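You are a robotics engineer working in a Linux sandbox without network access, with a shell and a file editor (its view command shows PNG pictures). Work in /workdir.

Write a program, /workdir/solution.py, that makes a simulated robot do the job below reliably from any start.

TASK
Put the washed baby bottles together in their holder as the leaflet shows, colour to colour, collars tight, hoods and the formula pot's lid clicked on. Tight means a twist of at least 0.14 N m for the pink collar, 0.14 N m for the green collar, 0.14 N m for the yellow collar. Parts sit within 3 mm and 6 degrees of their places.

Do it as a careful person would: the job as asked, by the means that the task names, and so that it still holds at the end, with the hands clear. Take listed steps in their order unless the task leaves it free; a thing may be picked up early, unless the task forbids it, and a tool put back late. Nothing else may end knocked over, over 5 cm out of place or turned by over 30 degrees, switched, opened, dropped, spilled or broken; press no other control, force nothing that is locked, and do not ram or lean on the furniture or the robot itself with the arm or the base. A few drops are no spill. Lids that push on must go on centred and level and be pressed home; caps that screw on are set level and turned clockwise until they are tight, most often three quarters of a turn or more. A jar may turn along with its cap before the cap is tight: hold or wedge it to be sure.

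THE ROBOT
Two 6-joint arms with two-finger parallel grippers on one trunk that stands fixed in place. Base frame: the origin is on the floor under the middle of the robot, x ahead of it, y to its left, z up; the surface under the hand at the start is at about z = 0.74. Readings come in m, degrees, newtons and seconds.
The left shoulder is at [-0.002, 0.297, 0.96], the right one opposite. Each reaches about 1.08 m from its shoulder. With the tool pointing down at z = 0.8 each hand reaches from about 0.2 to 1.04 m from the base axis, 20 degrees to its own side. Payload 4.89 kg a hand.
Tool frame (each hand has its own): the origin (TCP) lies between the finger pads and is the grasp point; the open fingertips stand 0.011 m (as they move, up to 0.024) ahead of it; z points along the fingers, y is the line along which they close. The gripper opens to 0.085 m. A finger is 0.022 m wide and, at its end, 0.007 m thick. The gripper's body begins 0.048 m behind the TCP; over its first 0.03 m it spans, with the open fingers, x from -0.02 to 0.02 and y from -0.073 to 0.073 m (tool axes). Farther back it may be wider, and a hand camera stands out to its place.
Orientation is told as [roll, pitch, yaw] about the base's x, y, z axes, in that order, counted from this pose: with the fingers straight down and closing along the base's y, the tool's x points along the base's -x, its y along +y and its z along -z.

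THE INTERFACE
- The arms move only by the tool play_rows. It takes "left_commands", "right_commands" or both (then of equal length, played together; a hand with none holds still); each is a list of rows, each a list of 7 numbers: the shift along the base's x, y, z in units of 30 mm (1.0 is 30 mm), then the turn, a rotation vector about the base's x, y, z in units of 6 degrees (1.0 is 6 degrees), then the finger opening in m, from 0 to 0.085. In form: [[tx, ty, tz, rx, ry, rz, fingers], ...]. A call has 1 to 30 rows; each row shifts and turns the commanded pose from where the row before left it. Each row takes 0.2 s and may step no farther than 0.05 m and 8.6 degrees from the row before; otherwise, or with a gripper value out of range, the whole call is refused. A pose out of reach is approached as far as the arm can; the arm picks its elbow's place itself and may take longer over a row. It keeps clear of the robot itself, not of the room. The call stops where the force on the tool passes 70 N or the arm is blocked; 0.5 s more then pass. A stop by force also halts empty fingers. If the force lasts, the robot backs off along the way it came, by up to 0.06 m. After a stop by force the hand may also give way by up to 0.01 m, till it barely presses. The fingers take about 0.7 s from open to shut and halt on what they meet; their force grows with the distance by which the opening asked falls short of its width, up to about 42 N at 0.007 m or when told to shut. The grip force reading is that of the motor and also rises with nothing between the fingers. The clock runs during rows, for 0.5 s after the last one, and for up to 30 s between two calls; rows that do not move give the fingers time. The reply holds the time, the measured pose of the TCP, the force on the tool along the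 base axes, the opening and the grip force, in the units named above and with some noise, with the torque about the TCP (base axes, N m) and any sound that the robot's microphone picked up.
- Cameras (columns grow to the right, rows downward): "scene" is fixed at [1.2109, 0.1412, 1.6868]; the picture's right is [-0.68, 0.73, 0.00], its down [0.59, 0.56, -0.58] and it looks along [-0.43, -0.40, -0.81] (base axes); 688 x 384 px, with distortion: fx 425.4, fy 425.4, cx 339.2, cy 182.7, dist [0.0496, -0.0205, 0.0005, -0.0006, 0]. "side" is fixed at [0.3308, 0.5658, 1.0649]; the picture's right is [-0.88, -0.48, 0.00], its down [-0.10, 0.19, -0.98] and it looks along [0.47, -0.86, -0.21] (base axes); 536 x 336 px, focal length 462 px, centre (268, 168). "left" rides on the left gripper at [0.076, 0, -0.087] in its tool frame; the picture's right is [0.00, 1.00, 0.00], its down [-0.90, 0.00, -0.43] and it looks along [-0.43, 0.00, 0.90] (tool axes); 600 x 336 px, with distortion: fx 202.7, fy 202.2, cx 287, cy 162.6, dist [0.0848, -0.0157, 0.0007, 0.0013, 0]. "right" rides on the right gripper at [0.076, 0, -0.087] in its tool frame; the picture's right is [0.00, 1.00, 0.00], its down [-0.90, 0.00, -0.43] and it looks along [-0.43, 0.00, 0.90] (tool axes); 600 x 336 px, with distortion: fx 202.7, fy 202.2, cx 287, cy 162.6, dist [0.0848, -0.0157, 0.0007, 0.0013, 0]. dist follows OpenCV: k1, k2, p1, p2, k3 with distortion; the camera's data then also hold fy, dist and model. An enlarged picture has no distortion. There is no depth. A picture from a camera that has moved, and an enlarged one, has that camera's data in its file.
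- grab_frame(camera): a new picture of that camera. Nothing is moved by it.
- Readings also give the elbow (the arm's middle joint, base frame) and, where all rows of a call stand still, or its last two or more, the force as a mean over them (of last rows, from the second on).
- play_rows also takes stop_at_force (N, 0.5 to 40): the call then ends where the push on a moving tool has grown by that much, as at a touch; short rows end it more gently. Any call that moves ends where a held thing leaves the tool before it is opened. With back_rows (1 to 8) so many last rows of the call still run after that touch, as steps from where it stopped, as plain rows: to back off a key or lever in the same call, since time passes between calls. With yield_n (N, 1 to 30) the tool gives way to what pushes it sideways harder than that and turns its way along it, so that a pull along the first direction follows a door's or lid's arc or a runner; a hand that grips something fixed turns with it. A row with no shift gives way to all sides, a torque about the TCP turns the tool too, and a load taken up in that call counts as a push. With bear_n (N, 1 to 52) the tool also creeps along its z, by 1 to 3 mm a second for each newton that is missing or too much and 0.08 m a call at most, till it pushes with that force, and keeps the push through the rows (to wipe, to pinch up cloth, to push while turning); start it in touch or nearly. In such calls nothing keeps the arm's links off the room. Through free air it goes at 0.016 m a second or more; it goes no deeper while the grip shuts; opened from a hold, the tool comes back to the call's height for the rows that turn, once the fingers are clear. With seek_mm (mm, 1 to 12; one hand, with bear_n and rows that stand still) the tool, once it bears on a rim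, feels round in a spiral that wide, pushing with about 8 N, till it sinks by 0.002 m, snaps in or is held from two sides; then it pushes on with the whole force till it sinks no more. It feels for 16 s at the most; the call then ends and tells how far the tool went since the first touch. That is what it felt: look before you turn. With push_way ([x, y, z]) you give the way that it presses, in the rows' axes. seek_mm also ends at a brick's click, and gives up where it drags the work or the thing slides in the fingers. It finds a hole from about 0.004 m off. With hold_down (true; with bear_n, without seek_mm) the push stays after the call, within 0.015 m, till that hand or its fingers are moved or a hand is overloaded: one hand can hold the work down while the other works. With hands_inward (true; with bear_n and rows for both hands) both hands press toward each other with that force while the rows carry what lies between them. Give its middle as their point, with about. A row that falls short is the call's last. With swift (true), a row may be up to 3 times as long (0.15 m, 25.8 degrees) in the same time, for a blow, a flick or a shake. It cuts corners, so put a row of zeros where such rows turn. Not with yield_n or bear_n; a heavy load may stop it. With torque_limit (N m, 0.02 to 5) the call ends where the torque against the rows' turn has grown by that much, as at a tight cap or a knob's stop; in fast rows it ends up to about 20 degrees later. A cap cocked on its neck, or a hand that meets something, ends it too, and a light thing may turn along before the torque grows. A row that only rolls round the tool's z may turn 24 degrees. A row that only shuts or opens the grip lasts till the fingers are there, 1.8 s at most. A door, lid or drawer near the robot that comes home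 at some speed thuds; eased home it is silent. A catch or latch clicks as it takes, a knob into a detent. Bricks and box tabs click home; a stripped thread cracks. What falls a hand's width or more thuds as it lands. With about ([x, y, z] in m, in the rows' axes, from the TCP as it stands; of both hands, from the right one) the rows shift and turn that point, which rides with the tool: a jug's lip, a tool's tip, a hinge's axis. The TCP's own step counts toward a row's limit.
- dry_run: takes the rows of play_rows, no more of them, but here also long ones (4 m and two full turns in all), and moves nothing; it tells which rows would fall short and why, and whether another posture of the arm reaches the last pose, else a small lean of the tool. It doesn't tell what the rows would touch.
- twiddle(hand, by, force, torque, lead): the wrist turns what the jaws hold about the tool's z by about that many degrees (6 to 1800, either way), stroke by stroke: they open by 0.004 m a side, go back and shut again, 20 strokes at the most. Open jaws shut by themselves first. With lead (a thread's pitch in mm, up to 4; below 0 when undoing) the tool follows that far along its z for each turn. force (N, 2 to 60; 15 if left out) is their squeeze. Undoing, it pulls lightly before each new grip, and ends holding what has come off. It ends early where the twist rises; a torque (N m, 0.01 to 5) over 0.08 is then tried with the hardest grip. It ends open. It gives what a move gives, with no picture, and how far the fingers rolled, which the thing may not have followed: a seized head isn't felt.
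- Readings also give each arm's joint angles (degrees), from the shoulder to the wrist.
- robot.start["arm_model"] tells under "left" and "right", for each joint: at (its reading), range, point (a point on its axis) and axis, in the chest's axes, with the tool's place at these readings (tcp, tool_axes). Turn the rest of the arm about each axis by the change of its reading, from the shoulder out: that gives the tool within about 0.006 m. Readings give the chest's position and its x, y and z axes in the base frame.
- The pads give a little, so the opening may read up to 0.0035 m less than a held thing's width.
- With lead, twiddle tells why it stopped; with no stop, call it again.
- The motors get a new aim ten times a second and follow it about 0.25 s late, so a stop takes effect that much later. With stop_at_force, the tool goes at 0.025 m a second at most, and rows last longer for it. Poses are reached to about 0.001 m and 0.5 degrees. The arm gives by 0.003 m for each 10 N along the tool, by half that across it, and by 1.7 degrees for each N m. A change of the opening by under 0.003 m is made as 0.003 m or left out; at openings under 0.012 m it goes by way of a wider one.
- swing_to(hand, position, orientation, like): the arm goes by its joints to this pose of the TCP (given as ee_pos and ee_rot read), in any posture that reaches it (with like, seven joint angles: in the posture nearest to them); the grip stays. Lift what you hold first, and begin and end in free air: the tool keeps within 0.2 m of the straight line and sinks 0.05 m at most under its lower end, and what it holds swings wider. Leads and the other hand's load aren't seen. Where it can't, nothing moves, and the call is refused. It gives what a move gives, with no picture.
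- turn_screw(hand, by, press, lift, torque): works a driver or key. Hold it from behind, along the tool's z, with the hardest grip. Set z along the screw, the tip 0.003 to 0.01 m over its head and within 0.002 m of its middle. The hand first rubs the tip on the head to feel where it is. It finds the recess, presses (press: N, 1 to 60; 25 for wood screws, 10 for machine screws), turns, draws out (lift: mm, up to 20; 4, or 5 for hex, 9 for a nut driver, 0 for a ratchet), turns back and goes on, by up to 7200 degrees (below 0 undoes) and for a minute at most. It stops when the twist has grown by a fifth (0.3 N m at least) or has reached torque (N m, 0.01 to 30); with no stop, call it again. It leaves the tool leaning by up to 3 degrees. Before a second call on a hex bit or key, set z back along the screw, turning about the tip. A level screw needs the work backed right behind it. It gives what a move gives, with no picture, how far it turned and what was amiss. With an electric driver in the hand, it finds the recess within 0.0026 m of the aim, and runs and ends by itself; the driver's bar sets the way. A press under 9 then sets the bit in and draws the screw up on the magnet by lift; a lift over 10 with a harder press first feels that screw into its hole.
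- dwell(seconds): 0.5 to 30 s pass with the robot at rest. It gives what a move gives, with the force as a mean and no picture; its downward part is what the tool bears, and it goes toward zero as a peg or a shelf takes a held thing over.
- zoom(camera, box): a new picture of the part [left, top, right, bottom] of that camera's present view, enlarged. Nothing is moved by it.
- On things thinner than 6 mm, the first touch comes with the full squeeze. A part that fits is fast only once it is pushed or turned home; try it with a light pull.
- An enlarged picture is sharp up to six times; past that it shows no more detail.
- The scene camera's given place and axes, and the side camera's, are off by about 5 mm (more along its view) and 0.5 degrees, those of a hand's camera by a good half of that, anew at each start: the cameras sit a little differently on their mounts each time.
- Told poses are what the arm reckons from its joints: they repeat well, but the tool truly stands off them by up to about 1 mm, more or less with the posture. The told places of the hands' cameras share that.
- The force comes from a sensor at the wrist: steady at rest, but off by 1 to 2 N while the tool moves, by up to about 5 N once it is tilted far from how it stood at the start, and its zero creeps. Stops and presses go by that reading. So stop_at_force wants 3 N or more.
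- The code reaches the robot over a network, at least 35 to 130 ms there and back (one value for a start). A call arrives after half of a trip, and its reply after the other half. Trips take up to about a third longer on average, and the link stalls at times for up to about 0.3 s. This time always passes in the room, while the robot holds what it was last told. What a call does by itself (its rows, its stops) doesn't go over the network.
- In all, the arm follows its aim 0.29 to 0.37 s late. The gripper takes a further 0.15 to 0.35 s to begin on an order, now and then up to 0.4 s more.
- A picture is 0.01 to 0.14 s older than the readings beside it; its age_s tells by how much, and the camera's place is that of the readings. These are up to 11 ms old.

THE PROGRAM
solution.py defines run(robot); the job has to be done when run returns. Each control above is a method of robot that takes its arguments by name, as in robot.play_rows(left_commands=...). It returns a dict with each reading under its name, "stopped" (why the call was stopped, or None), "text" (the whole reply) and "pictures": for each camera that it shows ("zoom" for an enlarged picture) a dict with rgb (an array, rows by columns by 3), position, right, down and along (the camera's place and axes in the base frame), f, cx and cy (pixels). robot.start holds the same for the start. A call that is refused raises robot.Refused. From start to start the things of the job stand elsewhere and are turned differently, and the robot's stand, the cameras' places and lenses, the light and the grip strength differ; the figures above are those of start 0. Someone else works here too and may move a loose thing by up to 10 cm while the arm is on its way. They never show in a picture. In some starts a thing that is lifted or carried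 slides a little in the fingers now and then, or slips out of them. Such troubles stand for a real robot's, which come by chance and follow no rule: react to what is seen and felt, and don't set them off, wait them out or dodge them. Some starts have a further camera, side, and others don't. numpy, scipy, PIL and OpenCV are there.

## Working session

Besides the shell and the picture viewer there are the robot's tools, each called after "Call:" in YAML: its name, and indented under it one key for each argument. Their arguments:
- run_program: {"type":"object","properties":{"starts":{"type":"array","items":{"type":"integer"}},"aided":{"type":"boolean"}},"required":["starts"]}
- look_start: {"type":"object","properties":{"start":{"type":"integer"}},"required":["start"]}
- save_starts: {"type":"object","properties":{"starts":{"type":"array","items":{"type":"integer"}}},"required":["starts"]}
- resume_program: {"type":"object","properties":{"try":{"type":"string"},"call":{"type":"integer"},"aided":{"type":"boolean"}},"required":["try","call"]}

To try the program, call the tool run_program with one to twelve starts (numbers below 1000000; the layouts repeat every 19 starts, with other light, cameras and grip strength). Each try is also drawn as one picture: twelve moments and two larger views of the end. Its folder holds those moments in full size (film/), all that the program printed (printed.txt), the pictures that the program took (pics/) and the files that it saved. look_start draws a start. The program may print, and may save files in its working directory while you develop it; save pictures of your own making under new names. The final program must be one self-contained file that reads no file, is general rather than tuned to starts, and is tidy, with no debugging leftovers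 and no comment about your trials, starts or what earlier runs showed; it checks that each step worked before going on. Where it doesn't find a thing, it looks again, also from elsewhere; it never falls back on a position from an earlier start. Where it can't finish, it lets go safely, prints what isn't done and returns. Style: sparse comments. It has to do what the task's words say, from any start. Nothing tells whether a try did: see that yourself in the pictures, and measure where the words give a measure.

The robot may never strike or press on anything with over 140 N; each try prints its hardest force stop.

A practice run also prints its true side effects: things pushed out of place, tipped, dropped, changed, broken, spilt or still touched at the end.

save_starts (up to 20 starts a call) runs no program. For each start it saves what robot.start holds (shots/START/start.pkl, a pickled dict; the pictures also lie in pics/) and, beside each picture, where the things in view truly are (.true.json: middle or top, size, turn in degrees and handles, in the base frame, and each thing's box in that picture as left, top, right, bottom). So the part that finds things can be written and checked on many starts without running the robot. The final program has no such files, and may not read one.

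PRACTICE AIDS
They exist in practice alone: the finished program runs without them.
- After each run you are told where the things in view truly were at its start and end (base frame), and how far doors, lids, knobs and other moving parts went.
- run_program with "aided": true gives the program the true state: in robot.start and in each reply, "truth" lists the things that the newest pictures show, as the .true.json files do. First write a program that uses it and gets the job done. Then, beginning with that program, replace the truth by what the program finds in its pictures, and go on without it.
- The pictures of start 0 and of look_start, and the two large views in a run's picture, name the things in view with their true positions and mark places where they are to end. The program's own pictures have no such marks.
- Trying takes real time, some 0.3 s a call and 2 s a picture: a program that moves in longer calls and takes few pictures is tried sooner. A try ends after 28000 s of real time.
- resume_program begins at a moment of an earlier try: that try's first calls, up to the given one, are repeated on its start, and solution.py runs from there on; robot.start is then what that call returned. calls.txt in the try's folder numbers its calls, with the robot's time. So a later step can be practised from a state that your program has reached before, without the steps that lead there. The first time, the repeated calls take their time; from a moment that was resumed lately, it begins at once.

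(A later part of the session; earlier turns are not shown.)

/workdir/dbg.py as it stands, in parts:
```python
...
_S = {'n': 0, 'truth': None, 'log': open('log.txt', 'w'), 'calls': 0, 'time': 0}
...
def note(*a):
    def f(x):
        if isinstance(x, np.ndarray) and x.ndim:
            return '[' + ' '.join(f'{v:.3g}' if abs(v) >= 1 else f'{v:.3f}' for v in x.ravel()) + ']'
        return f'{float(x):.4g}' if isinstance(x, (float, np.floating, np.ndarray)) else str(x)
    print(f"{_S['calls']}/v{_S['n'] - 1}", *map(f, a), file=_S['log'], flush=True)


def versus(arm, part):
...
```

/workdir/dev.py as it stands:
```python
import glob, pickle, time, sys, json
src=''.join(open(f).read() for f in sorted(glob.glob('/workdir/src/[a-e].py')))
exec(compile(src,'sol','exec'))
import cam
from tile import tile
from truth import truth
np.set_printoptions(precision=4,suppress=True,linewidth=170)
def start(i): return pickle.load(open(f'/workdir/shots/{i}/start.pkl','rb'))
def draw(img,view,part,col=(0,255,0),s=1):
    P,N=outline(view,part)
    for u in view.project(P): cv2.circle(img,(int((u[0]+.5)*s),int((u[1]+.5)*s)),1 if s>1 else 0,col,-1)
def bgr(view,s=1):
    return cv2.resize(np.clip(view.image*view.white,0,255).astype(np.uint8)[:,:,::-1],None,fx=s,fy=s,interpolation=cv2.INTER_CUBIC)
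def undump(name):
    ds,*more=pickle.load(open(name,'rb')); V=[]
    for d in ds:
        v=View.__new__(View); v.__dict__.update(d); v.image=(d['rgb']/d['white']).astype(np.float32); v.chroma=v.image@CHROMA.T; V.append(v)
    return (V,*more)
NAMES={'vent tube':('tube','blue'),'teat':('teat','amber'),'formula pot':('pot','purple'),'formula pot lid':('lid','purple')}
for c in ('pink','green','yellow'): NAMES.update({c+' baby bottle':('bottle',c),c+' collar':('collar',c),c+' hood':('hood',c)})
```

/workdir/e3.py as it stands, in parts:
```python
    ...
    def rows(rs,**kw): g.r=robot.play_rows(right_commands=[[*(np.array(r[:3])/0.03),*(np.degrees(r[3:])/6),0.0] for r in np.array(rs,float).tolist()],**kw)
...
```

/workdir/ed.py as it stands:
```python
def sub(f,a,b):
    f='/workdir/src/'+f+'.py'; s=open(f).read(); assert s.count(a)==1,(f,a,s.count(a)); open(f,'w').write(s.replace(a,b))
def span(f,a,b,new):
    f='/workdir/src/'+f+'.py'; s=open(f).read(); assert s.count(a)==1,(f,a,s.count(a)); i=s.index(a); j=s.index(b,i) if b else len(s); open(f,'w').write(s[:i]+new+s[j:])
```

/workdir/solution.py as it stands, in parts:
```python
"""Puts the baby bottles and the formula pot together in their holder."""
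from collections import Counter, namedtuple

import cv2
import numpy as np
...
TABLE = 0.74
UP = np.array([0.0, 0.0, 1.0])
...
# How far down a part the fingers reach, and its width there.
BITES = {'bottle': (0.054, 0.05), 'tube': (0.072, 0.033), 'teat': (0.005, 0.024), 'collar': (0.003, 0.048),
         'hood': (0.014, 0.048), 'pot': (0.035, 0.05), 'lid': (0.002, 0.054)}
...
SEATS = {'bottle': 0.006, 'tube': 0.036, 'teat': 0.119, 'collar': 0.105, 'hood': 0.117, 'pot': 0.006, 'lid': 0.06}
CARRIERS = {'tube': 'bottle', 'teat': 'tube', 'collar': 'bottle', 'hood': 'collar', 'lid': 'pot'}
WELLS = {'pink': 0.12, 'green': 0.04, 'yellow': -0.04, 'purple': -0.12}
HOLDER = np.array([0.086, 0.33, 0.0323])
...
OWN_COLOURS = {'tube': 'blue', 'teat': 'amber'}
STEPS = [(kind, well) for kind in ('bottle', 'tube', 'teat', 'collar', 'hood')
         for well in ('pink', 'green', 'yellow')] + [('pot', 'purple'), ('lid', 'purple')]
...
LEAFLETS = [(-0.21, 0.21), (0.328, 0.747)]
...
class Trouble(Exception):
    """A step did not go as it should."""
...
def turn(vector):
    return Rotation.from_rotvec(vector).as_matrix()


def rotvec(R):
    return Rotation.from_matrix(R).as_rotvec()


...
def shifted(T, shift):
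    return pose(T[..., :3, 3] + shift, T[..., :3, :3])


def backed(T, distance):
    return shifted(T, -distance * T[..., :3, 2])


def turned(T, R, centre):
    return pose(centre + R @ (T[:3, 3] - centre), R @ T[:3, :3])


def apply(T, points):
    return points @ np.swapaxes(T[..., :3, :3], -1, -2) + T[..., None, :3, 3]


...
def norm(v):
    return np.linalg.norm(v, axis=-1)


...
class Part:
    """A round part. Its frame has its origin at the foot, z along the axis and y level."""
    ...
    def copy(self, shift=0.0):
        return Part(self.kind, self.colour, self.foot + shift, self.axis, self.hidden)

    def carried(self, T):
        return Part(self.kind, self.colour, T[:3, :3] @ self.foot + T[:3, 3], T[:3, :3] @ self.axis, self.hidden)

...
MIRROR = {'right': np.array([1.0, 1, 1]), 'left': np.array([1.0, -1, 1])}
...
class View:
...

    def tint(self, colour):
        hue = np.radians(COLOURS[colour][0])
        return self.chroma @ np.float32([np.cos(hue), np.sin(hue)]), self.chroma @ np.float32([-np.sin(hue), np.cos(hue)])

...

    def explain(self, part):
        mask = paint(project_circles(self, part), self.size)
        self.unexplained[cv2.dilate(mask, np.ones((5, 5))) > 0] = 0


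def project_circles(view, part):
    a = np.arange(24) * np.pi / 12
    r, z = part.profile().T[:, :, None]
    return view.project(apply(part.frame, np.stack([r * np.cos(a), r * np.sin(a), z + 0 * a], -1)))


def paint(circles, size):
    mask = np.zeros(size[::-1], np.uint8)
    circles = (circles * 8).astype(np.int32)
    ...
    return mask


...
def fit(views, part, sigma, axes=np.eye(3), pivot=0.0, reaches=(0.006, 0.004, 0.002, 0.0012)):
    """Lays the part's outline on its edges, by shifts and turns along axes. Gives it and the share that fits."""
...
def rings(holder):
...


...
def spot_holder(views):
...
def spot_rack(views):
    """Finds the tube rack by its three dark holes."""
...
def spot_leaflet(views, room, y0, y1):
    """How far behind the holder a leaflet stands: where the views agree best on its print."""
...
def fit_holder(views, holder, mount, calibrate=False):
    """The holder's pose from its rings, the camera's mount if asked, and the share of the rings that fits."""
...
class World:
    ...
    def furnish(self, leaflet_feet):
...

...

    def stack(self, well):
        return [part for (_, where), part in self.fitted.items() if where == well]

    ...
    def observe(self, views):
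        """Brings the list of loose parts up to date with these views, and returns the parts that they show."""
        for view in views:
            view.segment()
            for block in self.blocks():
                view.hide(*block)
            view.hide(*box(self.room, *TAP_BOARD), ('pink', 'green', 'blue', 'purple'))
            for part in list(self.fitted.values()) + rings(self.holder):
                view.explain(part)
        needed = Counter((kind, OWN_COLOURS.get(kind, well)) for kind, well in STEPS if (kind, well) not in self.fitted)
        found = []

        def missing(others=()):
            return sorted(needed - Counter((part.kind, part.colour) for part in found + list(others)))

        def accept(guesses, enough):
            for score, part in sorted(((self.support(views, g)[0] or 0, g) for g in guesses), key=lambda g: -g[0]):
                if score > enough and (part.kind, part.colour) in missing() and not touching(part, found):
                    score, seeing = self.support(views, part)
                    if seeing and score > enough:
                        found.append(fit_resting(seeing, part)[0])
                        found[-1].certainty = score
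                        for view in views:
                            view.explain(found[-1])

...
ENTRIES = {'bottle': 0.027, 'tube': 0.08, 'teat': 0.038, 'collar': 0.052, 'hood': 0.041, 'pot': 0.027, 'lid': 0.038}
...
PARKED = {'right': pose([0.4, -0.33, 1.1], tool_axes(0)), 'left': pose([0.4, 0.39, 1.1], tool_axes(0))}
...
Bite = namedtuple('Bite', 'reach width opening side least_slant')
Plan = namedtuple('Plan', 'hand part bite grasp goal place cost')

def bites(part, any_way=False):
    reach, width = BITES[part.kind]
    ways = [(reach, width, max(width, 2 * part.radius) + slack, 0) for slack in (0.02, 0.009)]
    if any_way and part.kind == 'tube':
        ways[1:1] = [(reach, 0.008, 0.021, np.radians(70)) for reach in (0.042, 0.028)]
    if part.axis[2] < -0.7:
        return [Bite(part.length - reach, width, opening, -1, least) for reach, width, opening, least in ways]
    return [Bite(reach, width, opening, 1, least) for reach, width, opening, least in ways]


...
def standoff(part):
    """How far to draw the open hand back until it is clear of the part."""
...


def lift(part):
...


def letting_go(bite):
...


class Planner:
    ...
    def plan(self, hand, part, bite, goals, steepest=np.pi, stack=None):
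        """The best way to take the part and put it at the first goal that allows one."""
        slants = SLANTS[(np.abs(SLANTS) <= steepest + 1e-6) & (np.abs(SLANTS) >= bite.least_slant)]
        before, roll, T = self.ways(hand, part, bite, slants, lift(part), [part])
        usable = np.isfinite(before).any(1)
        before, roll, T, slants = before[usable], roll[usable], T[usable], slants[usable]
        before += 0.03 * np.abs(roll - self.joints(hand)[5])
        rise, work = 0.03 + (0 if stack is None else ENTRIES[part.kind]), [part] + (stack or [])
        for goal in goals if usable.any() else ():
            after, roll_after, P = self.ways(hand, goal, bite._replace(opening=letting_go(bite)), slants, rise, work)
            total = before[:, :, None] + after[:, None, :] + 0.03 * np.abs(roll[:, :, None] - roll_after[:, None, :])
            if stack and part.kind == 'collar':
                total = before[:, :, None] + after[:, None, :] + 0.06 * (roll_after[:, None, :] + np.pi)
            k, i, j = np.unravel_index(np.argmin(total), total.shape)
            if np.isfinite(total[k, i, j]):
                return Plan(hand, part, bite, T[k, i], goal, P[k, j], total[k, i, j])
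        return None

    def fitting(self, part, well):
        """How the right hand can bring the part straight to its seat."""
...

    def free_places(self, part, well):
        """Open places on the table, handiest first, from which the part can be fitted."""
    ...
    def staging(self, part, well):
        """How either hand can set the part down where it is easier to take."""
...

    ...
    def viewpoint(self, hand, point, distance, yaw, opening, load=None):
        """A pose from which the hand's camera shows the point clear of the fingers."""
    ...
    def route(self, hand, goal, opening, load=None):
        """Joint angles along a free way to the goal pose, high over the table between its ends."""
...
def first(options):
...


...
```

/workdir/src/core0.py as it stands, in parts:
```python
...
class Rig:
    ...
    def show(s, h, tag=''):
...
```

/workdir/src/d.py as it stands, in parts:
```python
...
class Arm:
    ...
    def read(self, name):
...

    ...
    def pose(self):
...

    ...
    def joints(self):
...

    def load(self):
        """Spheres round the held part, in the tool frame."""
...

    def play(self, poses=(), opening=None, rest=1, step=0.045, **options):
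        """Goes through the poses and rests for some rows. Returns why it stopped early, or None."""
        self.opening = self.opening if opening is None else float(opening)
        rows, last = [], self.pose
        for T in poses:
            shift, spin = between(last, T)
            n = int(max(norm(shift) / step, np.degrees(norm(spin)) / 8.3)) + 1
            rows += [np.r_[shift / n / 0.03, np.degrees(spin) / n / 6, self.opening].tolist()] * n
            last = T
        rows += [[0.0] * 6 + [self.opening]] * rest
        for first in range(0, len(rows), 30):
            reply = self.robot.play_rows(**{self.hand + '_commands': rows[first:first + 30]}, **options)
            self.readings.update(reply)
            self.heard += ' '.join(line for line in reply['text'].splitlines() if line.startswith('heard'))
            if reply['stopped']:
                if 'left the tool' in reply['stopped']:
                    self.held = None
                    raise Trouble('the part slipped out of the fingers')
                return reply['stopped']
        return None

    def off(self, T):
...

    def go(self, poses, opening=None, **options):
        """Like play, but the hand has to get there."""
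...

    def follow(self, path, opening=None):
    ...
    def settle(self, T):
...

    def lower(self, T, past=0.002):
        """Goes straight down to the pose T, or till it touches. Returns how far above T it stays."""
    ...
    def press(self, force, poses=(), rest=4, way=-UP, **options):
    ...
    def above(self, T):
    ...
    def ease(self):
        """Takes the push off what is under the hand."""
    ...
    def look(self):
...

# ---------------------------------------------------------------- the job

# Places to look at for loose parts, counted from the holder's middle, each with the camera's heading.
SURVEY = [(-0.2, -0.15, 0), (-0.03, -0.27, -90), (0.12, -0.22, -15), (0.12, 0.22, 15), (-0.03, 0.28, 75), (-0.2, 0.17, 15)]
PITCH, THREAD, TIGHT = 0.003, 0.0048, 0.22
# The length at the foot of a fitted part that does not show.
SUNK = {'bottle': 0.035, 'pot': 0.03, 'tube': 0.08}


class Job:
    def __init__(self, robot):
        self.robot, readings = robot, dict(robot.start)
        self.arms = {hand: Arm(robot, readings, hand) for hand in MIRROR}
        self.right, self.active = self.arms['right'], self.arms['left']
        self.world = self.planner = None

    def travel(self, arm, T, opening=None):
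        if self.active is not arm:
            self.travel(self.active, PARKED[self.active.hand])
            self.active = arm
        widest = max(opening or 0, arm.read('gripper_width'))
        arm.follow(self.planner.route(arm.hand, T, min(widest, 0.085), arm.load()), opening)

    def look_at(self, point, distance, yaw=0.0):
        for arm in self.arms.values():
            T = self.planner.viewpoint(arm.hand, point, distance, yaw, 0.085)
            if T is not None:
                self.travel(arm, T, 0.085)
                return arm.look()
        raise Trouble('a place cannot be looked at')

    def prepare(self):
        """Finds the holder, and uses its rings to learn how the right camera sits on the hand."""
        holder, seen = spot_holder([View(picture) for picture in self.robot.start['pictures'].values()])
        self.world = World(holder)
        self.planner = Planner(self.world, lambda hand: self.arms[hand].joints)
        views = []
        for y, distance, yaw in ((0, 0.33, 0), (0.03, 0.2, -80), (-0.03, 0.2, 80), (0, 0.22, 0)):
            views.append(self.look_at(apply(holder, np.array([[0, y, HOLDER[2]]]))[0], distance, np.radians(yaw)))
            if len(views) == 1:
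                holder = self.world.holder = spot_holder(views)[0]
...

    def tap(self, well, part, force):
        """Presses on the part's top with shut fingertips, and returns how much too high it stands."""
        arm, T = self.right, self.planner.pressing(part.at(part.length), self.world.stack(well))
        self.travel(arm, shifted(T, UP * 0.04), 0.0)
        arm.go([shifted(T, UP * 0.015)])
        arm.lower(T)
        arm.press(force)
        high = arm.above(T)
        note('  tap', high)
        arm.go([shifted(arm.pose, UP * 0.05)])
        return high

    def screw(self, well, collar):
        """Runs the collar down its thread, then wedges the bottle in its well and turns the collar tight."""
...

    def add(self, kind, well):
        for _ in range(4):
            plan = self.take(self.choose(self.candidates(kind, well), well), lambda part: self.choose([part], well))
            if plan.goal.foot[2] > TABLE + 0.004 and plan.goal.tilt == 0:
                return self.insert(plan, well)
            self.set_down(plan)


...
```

View /workdir/v/a.png

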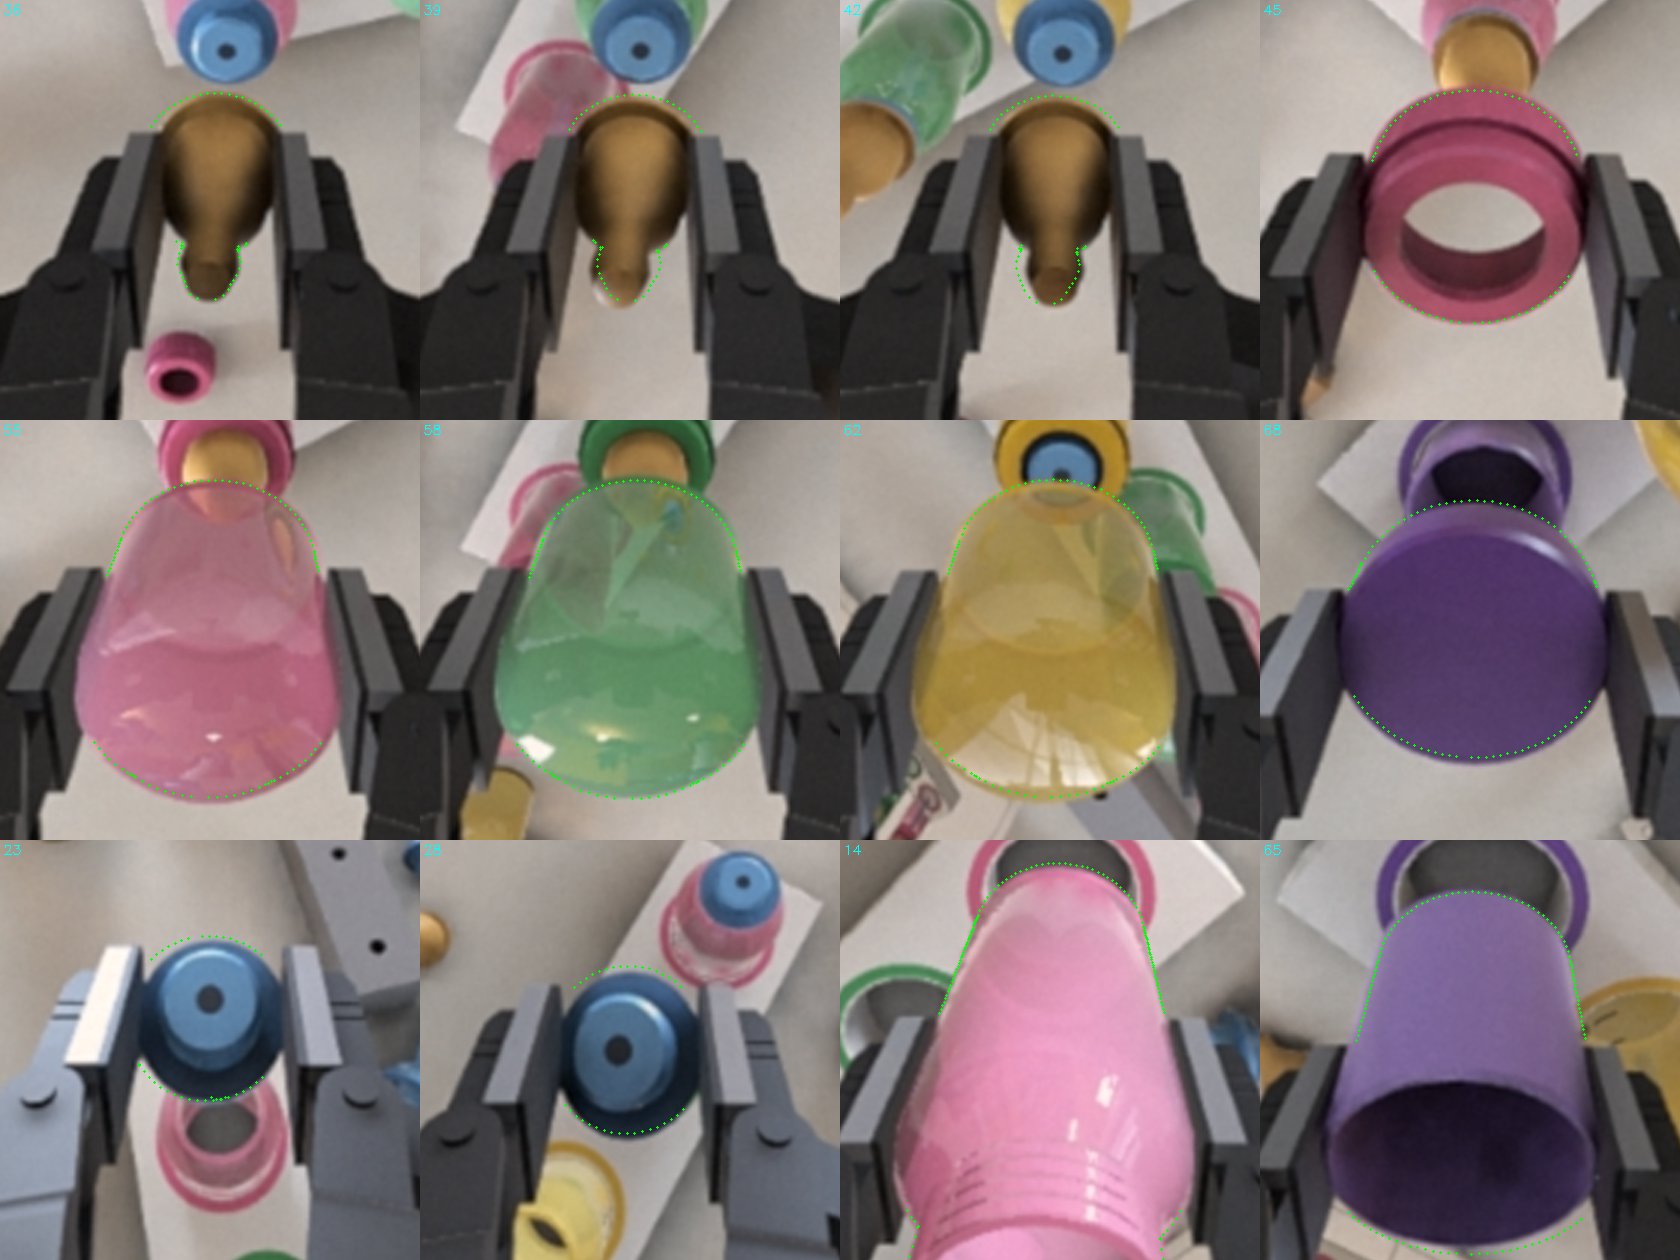

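```bash
cd /workdir; cp -r src src_027; python - <<'E'
from ed import *
# --- a
sub('a',"from collections import Counter, namedtuple\n","from collections import Counter, namedtuple\nfrom copy import copy\n")
sub('a',"'teat': (0.005, 0.024)","'teat': (0.026, 0.011)")
# --- b
sub('b',"""    def tint(self, colour):""","""    def without(self, parts):
        \"\"\"The same view, blind where these parts are.\"\"\"
        view = copy(self)
        view.open = self.open * (1 - self.silhouette(parts))
        return view

    def silhouette(self, parts):
        mask = np.zeros_like(self.open)
        for part in parts:
            mask |= paint(project_circles(self, part), self.size)
        return cv2.dilate(mask, np.ones((5, 5)))

    def tint(self, colour):""")
span('b',"    def explain(self, part):","\n\ndef project_circles","""    def explain(self, parts):
        self.unexplained[self.silhouette(parts) > 0] = 0
""")
# --- c
sub('c',"""            for part in list(self.fitted.values()) + rings(self.holder):
                view.explain(part)
""","""            view.explain([*self.fitted.values(), *rings(self.holder)])
""")
sub('c',"view.explain(found[-1])","view.explain(found[-1:])")
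sub('c',"""    def stack(self, well):""","""    def move_holder(self, holder):
        move = holder @ np.linalg.inv(self.holder)
        self.holder, self.fitted = holder, {step: part.carried(move) for step, part in self.fitted.items()}

    def stack(self, well):""")
sub('c',"Plan = namedtuple('Plan', 'hand part bite grasp goal place cost')","Plan = namedtuple('Plan', 'hand part bite slant grasp goal place fits cost')")
sub('c',"""    if part.axis[2] < -0.7:
        return [Bite(part.length""","""    if part.kind == 'teat':
        ways = [(reach, width, 0.032, 0)] if part.tilt < 0.5 else [(0.005, 0.024, 0.046, 0)]
    if part.axis[2] < -0.7:
        return [Bite(part.length""")
sub('c',"""        before += 0.03 * np.abs(roll - self.joints(hand)[5])
""","""        before += 0.03 * np.abs(roll - self.joints(hand)[5])
        if part.kind == 'tube':
            # Slanted this way, the camera would have the flange in front of the stem.
            before[(slants < -0.2) & (slants > -1.2)] += 3
""")
sub('c',"""                return Plan(hand, part, bite, T[k, i], goal, P[k, j], total[k, i, j])
        return None
""","""                return Plan(hand, part, bite, slants[k], T[k, i], goal, P[k, j], stack is not None, total[k, i, j])
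        return None

    def putting_down(self, plan, well):
        \"\"\"The plan changed so that the part, which is in the hand, goes onto the table.\"\"\"
        bite = plan.bite._replace(opening=letting_go(plan.bite))
        for goal in chain(self.free_places(plan.part, well), [plan.part]):
            cost, roll, T = (a[0] for a in self.ways(plan.hand, goal, bite, np.array([plan.slant]), 0.03, []))
            cost += 0.03 * np.abs(roll - self.joints(plan.hand)[5])
            if np.isfinite(cost.min()):
                return plan._replace(goal=goal, place=T[np.argmin(cost)], fits=False)
        raise Trouble('there is no place to put the part down')
""")
sub('a',"from copy import copy\n","from copy import copy\nfrom itertools import chain\n")
E
python - <<'E'
s=open('/workdir/src/d.py').read()
i=s.index('# ---------------------------------------------------------------- the job')
head=s[:i]
head=head.replace("""            reply = self.robot.play_rows(**{self.hand + '_commands': rows[first:first + 30]}, **options)
""","""            try:
                reply = self.robot.play_rows(**{self.hand + '_commands': rows[first:first + 30]}, **options)
            except self.robot.Refused as refusal:
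                raise Trouble(f'a move was refused: {refusal}')
""")
job='''# ---------------------------------------------------------------- the job

# Places to look at for loose parts, counted from the holder's middle, each with the camera's heading.
SURVEY = [(-0.2, -0.15, 0), (-0.03, -0.27, -90), (0.12, -0.22, -15), (0.12, 0.22, 15), (-0.03, 0.28, 75), (-0.2, 0.17, 15)]
PITCH, THREAD, TIGHT = 0.003, 0.0048, 0.22
# The length at the foot of a fitted part that does not show.
SUNK = {'bottle': 0.035, 'pot': 0.03, 'tube': 0.08}
# How far over its seat a part may come to rest if it has gone in properly.
LANDINGS = {'bottle': 0.008, 'tube': 0.02, 'teat': 0.005, 'collar': 0.009, 'hood': 0.006, 'pot': 0.008, 'lid': 0.005}
ATTEMPTS = 8


class Job:
    def __init__(self, robot):
        self.robot, readings = robot, dict(robot.start)
        self.arms = {hand: Arm(robot, readings, hand) for hand in MIRROR}
        self.right, self.active = self.arms['right'], self.arms['left']
        self.world = self.planner = self.plan = self.lost_at = None

    def travel(self, arm, T, opening=None):
        if self.active is not arm:
            self.travel(self.active, PARKED[self.active.hand])
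            self.active = arm
        widest = max(opening or 0, arm.read('gripper_width'))
        arm.follow(self.planner.route(arm.hand, T, min(widest, 0.085), arm.load()), opening)

    def look_at(self, point, distance, yaw=0.0):
        for arm in self.arms.values():
            T = self.planner.viewpoint(arm.hand, point, distance, np.radians(yaw), 0.085)
            if T is not None:
                self.travel(arm, T, 0.085)
                return arm.look()
        raise Trouble('a place cannot be looked at')

    def prepare(self):
        """Finds the holder, and uses its rings to learn how the right camera sits on the hand."""
        holder, seen = spot_holder([View(picture) for picture in self.robot.start['pictures'].values()])
        self.world = World(holder)
        self.planner = Planner(self.world, lambda hand: self.arms[hand].joints)
        views = []
        for y, distance, yaw in ((0, 0.33, 0), (0.03, 0.2, -80), (-0.03, 0.2, 80), (0, 0.22, 0)):
            views.append(self.look_at(apply(holder, np.array([[0, y, HOLDER[2]]]))[0], distance, yaw))
            if len(views) == 1:
                holder = self.world.holder = spot_holder(views)[0]
        holder, self.right.mount, share = fit_holder(views, holder, np.eye(4), calibrate=True)
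        note('holder', holder[:2, 3], seen, share, self.right.mount[:3, 3], rotvec(self.right.mount[:3, :3]))
        self.world.holder = self.world.room = holder
        views += self.survey()
        self.world.furnish([spot_leaflet(views, holder, *ends) for ends in LEAFLETS])
        self.world.rack = spot_rack(views)[0]
        self.world.observe(views)

    def survey(self, distance=0.38, turn_by=0):
        points = apply(self.world.room, np.array(SURVEY) * [1, 1, 0])
        return [self.look_at(point, distance, yaw + turn_by) for point, (_, _, yaw) in zip(points, SURVEY)]

    def find(self, kind, well):
        """The loose parts that would do. If none is known, it looks where one was lost, then all round."""
        searches = [lambda: [], lambda: [self.look_at(self.lost_at, 0.33, yaw) for yaw in (-40, 40)], self.survey,
                    lambda: self.survey(0.28, 60)]
        for search in searches if self.lost_at is not None else searches[:1] + searches[2:]:
            views = search()
            if views:
                self.world.observe(views)
            parts = [part for part in self.world.loose if (part.kind, part.colour) == (kind, OWN_COLOURS.get(kind, well))]
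            if parts:
                return parts
        raise Trouble('the part is nowhere to be seen')

    def choose(self, parts, well):
        """The best way to fit one of the parts, or else to set one down at a handier place."""
        plans = [plan for plan in (self.planner.fitting(part, well) for part in parts) if plan]
        plan = min(plans, key=lambda p: p.cost) if plans else first(self.planner.staging(part, well) for part in parts)
        if plan is None:
            raise Trouble('there is no way to take the part')
        return plan

    def take(self, plan, well):
        """Looks at the part from close by, plans anew for where it is, and lifts it."""
        for attempt in range(5):
            arm, near = self.arms[plan.hand], backed(plan.grasp, standoff(plan.part))
            if attempt and arm.off(near) < 0.012:
                break
            self.travel(arm, near, plan.bite.opening)
            self.lost_at = plan.part.middle
            same = [part for part in self.world.observe([arm.look()])
                    if (part.kind, part.colour) == (plan.part.kind, plan.part.colour) and norm(part.middle - self.lost_at) < 0.03]
            if not same:
                self.world.loose = [part for part in self.world.loose if part is not plan.part]
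                raise Trouble('the part is not where it was')
            plan = self.choose(same[:1], well)
        else:
            raise Trouble('the part cannot be located')
        part, bite = plan.part, plan.bite
        note('take', plan.hand, part.kind, part.colour, part.middle, part.certainty, versus(arm, part), 'open', bite.opening, 'slant', np.degrees(plan.slant), plan.fits)
        arm.go([near], bite.opening)
        arm.play([plan.grasp], step=0.005, stop_at_force=5)
        if arm.off(plan.grasp) > 0.004:
            raise Trouble('the fingers met something')
        arm.settle(plan.grasp)
        arm.play(opening=bite.width - 0.004 if part.kind == 'teat' else 0.0)
        note('  width', arm.read('gripper_width'), arm.read('grasp_force'))
        if abs(arm.read('gripper_width') - bite.width + 0.001) > 0.004:
            raise Trouble('the fingers did not close on the part')
        self.world.loose.remove(part)
        self.plan, arm.held = plan, part.carried(np.linalg.inv(plan.grasp))
        arm.go([shifted(plan.grasp, UP * lift(part))], step=0.01, rest=0)

    def aim(self, arm, view, goal):
        """Sees how the part sits in the fingers, and gives the pose that brings it to the goal."""
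        T, plan = arm.pose, self.plan
        sigma = [0.001, 0.0001, 0.001, 0.03, 0.03, 0.03] if goal.kind == 'tube' else [0.0002, 0.00005, 0.0004, 0.001, 0.002, 0.001]
        part, share = fit([view], arm.held.carried(T), sigma, T[:3, :3], plan.bite.reach, (0.008, 0.005, 0.003, 0.002, 0.0012))
        note('  in hand', share, 1000 * (part.carried(np.linalg.inv(T)).middle - arm.held.middle), np.degrees(np.cross(arm.held.axis, part.axis @ T[:3, :3])), 'prior', versus(arm, arm.held.carried(T)), 'fit', versus(arm, part))
        arm.held = part.carried(np.linalg.inv(T))
        part = arm.held.carried(plan.place)
        return shifted(turned(plan.place, turn(np.cross(part.axis, goal.axis)), part.foot), goal.foot - part.foot)

    def let_go(self, arm):
        arm.ease()
        T, self.lost_at, arm.held = arm.pose, arm.pose[:3, 3], None
        arm.play(opening=letting_go(self.plan.bite))
        arm.go([backed(T, standoff(self.plan.part))], step=0.015)

    def set_down(self):
        plan, arm = self.plan, self.arms[self.plan.hand]
        self.travel(arm, shifted(plan.place, UP * 0.03))
        T = self.aim(arm, arm.look(), plan.goal)
        arm.go([shifted(T, UP * 0.015)])
        short = arm.lower(T, 0.003)
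        note('  set down', plan.goal.middle, short)
        self.world.loose.append(plan.goal)
        self.let_go(arm)

    def locate(self, view, part, others=()):
        """Where a part on the holder shows to be, or None if it does not."""
        shown = Part(part.kind, part.colour, part.foot, hidden=SUNK.get(part.kind, 0.0))
        seen, share = fit([view.without(others)], shown, [0.003, 0.003, 0, 0, 0, 0])
        note('  locate', part.kind, share, 1000 * (seen.foot - part.foot)[:2], versus(None, seen))
        return Part(part.kind, part.colour, seen.foot) if share > 0.3 else None

    def sight(self, view, kind, well):
        """The part's seat, by the ring or the part that is to carry it."""
        world, held = self.world, self.right.held.carried(self.right.pose)
        under = world.fitted.get((CARRIERS.get(kind), well)) or rings(world.holder)[list(WELLS).index(well)]
        over = [part for part in world.stack(well) if part.foot[2] + part.length > under.foot[2] + under.length]
        seen = self.locate(view, under, [held] + over)
        if seen is None:
            raise Trouble('the place for the part is not as it was')
        return Part(kind, held.colour, np.append(seen.foot[:2], TABLE + SEATS[kind]))

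    def insert(self, well):
        arm, kind = self.right, self.plan.part.kind
        for _ in range(3):
            self.travel(arm, shifted(self.plan.place, UP * (ENTRIES[kind] + 0.03)))
            view = arm.look()
            goal = self.sight(view, kind, well)
            T = self.aim(arm, view, goal)
            arm.go([shifted(T, UP * (ENTRIES[kind] + 0.006))])
            arm.settle(shifted(T, UP * (ENTRIES[kind] + 0.006)))
            if self.land(kind, T):
                break
            arm.go([shifted(arm.pose, UP * (ENTRIES[kind] + 0.03 - arm.above(T)))], step=0.01)
        else:
            raise Trouble('the part does not go into its place')
        part = arm.held.carried(arm.pose)
        self.world.fitted[kind, well] = goal
        self.let_go(arm)
        if kind == 'tube':
            self.tap(well, goal, 5)
        if kind == 'collar':
            self.screw(well, Part(kind, well, part.foot))
        seen = self.locate(arm.look(), goal)
        if seen is None:
            raise Trouble('the part did not stay in its place')
        self.world.fitted[kind, well] = seen

    def land(self, kind, T):
        """Lowers the held part onto its seat, and tells whether it got there."""
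        arm = self.right
        short = arm.lower(T)
        note('  lowered', short, arm.read('force') - arm.idle_force)
        if kind in ('collar', 'hood', 'lid') or kind in ('bottle', 'pot') and short > 0.003:
            arm.press(6, seek_mm=4)
            note('  seek', arm.above(T), 1000 * (arm.pose - T)[:2, 3], (arm.readings['stopped'] or '')[30:60])
        if kind not in ('hood', 'lid') or arm.above(T) > LANDINGS[kind]:
            return arm.above(T) < LANDINGS[kind]
        arm.heard = ''
        for force in (24, 34):
            arm.press(force, rest=10)
            note('  pressed', arm.above(T), arm.heard)
            if 'snap' in arm.heard or 'click' in arm.heard:
                return True
        return False

'''
rest=s[s.index('    def tap(self'):s.index('    def add(self')]
end='''    def recover(self, well):
        """Frees the hand after a step has gone wrong, and looks the holder over."""
        arm = self.active
        if arm.held is None:
            self.lost_at = np.append(arm.pose[:2, 3], TABLE)
            arm.play(opening=min(0.085, max(arm.opening, arm.read('gripper_width') + 0.01)))
            arm.play([backed(arm.pose, 0.05)], step=0.01)
        else:
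            arm.play([shifted(arm.pose, UP * 0.02)], step=0.01)
            self.plan = self.planner.putting_down(self.plan, well)
            self.set_down()
        self.review()

    def review(self):
        """Follows the holder if it has shifted, and strikes off what is no longer on it."""
        world = self.world
        views = [self.look_at(world.holder[:3, 3] + UP * 0.08, 0.26, yaw) for yaw in (-20, 20)]
        bare = [view.without(world.fitted.values()) for view in views]
        holder, _, share = fit_holder(bare, world.holder, self.right.mount)
        note('review', share, 1000 * (holder - world.holder)[:2, 3])
        if share > 0.4:
            world.move_holder(holder)
        for well in WELLS:
            for top in reversed(world.stack(well)):
                seen = first(self.locate(view, top) for view in views)
                if seen:
                    world.fitted[top.kind, well] = seen
                    break
                del world.fitted[top.kind, well]
        world.observe(views)

    def work(self):
        tries = Counter()
        while True:
            stuck = {well for (kind, well), count in tries.items() if count >= ATTEMPTS and (kind, well) not in self.world.fitted}
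            step = first(step for step in STEPS if step not in self.world.fitted and step[1] not in stuck)
            if step is None:
                return
            tries[step] += 1
            kind, well = step
            checkpoint(self)
            try:
                self.take(self.choose(self.find(kind, well), well), well)
                self.insert(well) if self.plan.fits else self.set_down()
            except Trouble as trouble:
                print(f'{kind} for the {well} well: {trouble}')
                note('TROUBLE', kind, well, trouble)
                for _ in range(3):
                    try:
                        self.recover(well)
                        break
                    except Trouble as trouble:
                        note('TROUBLE in recovery', trouble)


def run(robot):
    job = Job(robot)
    job.prepare()
    job.work()
    job.travel(job.right, PARKED['right'])
    print('not done:', [step for step in STEPS if step not in job.world.fitted])
'''
open('/workdir/src/d.py','w').write(head+job+rest+end)
E
cat >> dbg.py <<'E'


def checkpoint(job):
    w = job.world
    P = lambda p: (p.kind, p.colour, p.foot, p.axis)
    _pk.dump(dict(holder=w.holder, room=w.room, rack=w.rack, furniture=w.furniture, loose=[P(p) for p in w.loose],
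                  fitted={k: P(p) for k, p in w.fitted.items()}, active=job.active.hand,
                  arms={h: (a.mount, a.white, a.opening) for h, a in job.arms.items()}), open(f"s{_S['calls']}.pkl", 'wb'))


def _restore(job):
    import base64
    d = _pk.loads(base64.b64decode(_STATE))
    w = job.world = World(d['holder'])
    w.room, w.rack, w.furniture = d['room'], d['rack'], d['furniture']
    w.loose = [Part(*p) for p in d['loose']]; w.fitted = {k: Part(*p) for k, p in d['fitted'].items()}
    job.planner = Planner(w, lambda hand: job.arms[hand].joints); job.active = job.arms[d['active']]
    for h, a in job.arms.items(): a.mount, a.white, a.opening = d['arms'][h]
    _S['calls'] = _CALL
E
cat > mk.py <<'E'
"""mk.py [run call] [extra.py]: builds the dev solution.py"""
import sys, base64, glob
s=''.join(open(f).read() for f in sorted(glob.glob('/workdir/src/[a-e].py')))+open('/workdir/dbg.py').read()
a=sys.argv[1:]
if a and not a[0].endswith('.py'):
    s+=f"\n_STATE={base64.b64encode(open(f'{a[0]}/s{a[1]}.pkl','rb').read())!r}\n_CALL={a[1]}\nJob.prepare=_restore\n"; a=a[2:]
for f in a: s+='\n'+open(f).read()
compile(s,'s','exec'); open('/workdir/solution.py','w').write(s)
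E
python mk.py; python -m pyflakes solution.py 2>&1 | head; python t13.py 1 4
```

```text
python3.13: No module named pyflakes
1 4s [r25/70] [r80/54] [r80/21] co5 po5 li5
4 3s te5 [r30/32] s127 co15 s142 ho10 po15 [r35/74]
```

Call:
run_program:
  starts: [1,4]
  aided: true

```text
start 1: the program ran to its end; ended at 2910 s after 1534 calls; force stops 0; side effects: none; picture: runs/028_start1/film.png
truly, at the start (base frame, m): pink baby bottle middle [0.691, -0.685, 0.795], turned -106.0 degrees; vent tube middle [0.834, -0.02, 0.751], turned -14.0 degrees; teat middle [0.505, -0.269, 0.759], turned -38.0 degrees; green baby bottle middle [0.591, -0.061, 0.795], turned -114.0 degrees; vent tube middle [0.787, 0.044, 0.751], turned -149.0 degrees; teat middle [0.556, -0.472, 0.759], turned 174.0 degrees; yellow baby bottle middle [0.573, -0.302, 0.795], turned 95.0 degrees; vent tube middle [0.782, -0.163, 0.751], turned -44.0 degrees; teat middle [0.53, -0.578, 0.759], turned -161.0 degrees; formula pot middle [0.492, -0.648, 0.771], turned 20.0 degrees; pink collar middle [0.383, -0.076, 0.75], turned 61.0 degrees; pink hood middle [0.782, -0.361, 0.763], turned 69.0 degrees; green collar middle [0.673, -0.585, 0.75], turned -102.0 degrees; green hood middle [0.487, -0.416, 0.763], turned -58.0 degrees; yellow collar middle [0.746, -0.492, 0.75], turned -72.0 degrees; yellow hood middle [0.596, 0.053, 0.763], turned 39.0 degrees
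truly, at the end (base frame, m): pink baby bottle middle [0.658, -0.186, 0.801], turned -54.0 degrees; vent tube middle [0.661, -0.266, 0.822], turned -159.0 degrees; teat middle [0.66, -0.347, 0.878], turned -61.0 degrees; green baby bottle middle [0.66, -0.266, 0.801], turned -137.0 degrees; vent tube middle [0.658, -0.185, 0.822], turned 89.0 degrees; teat middle [0.56, -0.06, 0.759], turned -170.0 degrees; yellow baby bottle middle [0.659, -0.347, 0.801], turned 113.0 degrees; vent tube middle [0.66, -0.347, 0.822], turned -112.0 degrees; teat middle [0.53, -0.578, 0.759], turned -161.0 degrees; formula pot middle [0.66, -0.427, 0.777], turned 126.0 degrees; pink collar middle [0.383, -0.076, 0.75], turned 61.0 degrees; pink hood middle [0.782, -0.361, 0.763], turned 69.0 degrees; green collar middle [0.673, -0.585, 0.75], turned -102.0 degrees; green hood middle [0.487, -0.416, 0.763], turned -58.0 degrees; yellow collar middle [0.519, -0.159, 0.75], turned 151.0 degrees; yellow hood middle [0.596, 0.053, 0.763], turned 39.0 degrees
teat for the pink well: the part does not go into its place
teat for the pink well: the part does not go into its place
teat for the pink well: the part does not go into its place
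teat for the pink well: the part does not go into its place
teat for the pink well: the part does not go into its place
teat for the pink well: the part does not go into its place
teat for the pink well: the part does not go into its place
teat for the pink well: the part does not go into its place
teat for the green well: the part does not go into its place
teat for the green well: the part does not go into its place
teat for the green well: the part does not go into its place
teat for the green well: the part does not go into its place
teat for the green well: the part is not where it was
teat for the green well: the part does not go into its place
teat for the green well: the part does not go into its place
teat for the green well: the part does not go into its place
collar for the yellow well: the part does not go into its place
collar for the yellow well: the part does not go into its place
collar for the yellow well: the part does not go into its place
collar for the yellow well: the part does not go into its place
collar for the yellow well: the part does not go into its place
collar for the yellow well: the part does not go into its place
collar for the yellow well: the part does not go into its place
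collar for the yellow well: the part does not go into its place
lid for the purple well: the place for the part is not as it was
lid for the purple well: the right arm did not get there: None
lid for the purple well: the right arm did not get there: None
lid for the purple well: the right arm did not get there: None
lid for the purple well: the part does not go into its place
lid for the purple well: the right arm did not get there: None
lid for the purple well: the part does not go into its place
lid for the purple well: the part is not where it was
not done: [('teat', 'pink'), ('teat', 'green'), ('collar', 'pink'), ('collar', 'green'), ('collar', 'yellow'), ('hood', 'pink'), ('hood', 'green'), ('hood', 'yellow'), ('lid', 'purple')]

start 4: the program ran to its end; ended at 1942 s after 1107 calls; force stops 0; side effects: none; picture: runs/028_start4/film.png
truly, at the start (base frame, m): pink baby bottle middle [0.706, -0.232, 0.795], turned -171.0 degrees; vent tube middle [0.381, 0.253, 0.751], turned 57.0 degrees; teat middle [0.711, 0.222, 0.759], turned -133.0 degrees; green baby bottle middle [0.631, 0.066, 0.795], turned -26.0 degrees; vent tube middle [0.389, -0.089, 0.751], turned 100.0 degrees; teat middle [0.422, -0.227, 0.759], turned -15.0 degrees; yellow baby bottle middle [0.717, -0.11, 0.795], turned 99.0 degrees; vent tube middle [0.568, 0.212, 0.76], turned -16.0 degrees; teat middle [0.551, -0.517, 0.759], turned -83.0 degrees; formula pot middle [0.803, -0.444, 0.771], turned -165.0 degrees; pink collar middle [0.358, 0.077, 0.75], turned 150.0 degrees; pink hood middle [0.457, -0.447, 0.763], turned 53.0 degrees; green collar middle [0.647, -0.443, 0.75], turned -55.0 degrees; green hood middle [0.5, -0.214, 0.763], turned 156.0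 degrees; yellow collar middle [0.549, 0.108, 0.75], turned 79.0 degrees; yellow hood middle [0.453, 0.114, 0.763], turned 58.0 degrees
truly, at the end (base frame, m): pink baby bottle middle [0.607, -0.026, 0.801], turned -141.0 degrees; vent tube middle [0.608, -0.108, 0.822], turned 27.0 degrees; teat middle [0.468, -0.108, 0.78], turned -146.0 degrees; green baby bottle middle [0.608, -0.107, 0.801], turned -5.0 degrees; vent tube middle [0.607, -0.027, 0.822], turned 90.0 degrees; teat middle [0.459, -0.098, 0.759], turned -40.0 degrees; yellow baby bottle middle [0.607, -0.187, 0.801], turned 97.0 degrees; vent tube middle [0.608, -0.187, 0.822], turned 80.0 degrees; teat middle [0.551, -0.517, 0.759], turned -83.0 degrees; formula pot middle [0.608, -0.266, 0.777], turned 75.0 degrees; pink collar middle [0.358, 0.077, 0.75], turned 150.0 degrees; pink hood middle [0.457, -0.447, 0.763], turned 53.0 degrees; green collar middle [0.647, -0.443, 0.75], turned -55.0 degrees; green hood middle [0.5, -0.214, 0.763], turned 156.0 degrees; yellow collar middle [0.549, 0.108, 0.75], turned 79.0 degrees; yellow hood middle [0.453, 0.114, 0.763], turned 58.0 degrees
bottle for the yellow well: the part is not where it was
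teat for the pink well: the part does not go into its place
teat for the pink well: the part does not go into its place
teat for the pink well: the part does not go into its place
teat for the pink well: the part does not go into its place
teat for the pink well: the part does not go into its place
teat for the pink well: the part does not go into its place
teat for the pink well: the part does not go into its place
teat for the pink well: the part does not go into its place
teat for the green well: the part does not go into its place
teat for the green well: the part does not go into its place
teat for the green well: the part does not go into its place
teat for the green well: the part slipped out of the fingers
teat for the green well: the part does not go into its place
teat for the green well: the fingers met something
teat for the green well: the fingers met something
teat for the green well: the fingers met something
teat for the yellow well: the fingers met something
teat for the yellow well: the fingers met something
teat for the yellow well: the fingers met something
teat for the yellow well: the fingers met something
teat for the yellow well: the fingers met something
teat for the yellow well: the fingers met something
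teat for the yellow well: the fingers met something
teat for the yellow well: the fingers met something
lid for the purple well: the right arm did not get there: None
lid for the purple well: the right arm did not get there: None
lid for the purple well: the right arm did not get there: None
lid for the purple well: the right arm did not get there: None
lid for the purple well: the part does not go into its place
lid for the purple well: the right arm did not get there: None
lid for the purple well: the right arm did not get there: None
not done: [('teat', 'pink'), ('teat', 'green'), ('teat', 'yellow'), ('collar', 'pink'), ('collar', 'green'), ('collar', 'yellow'), ('hood', 'pink'), ('hood', 'green'), ('hood', 'yellow'), ('lid', 'purple')]
```

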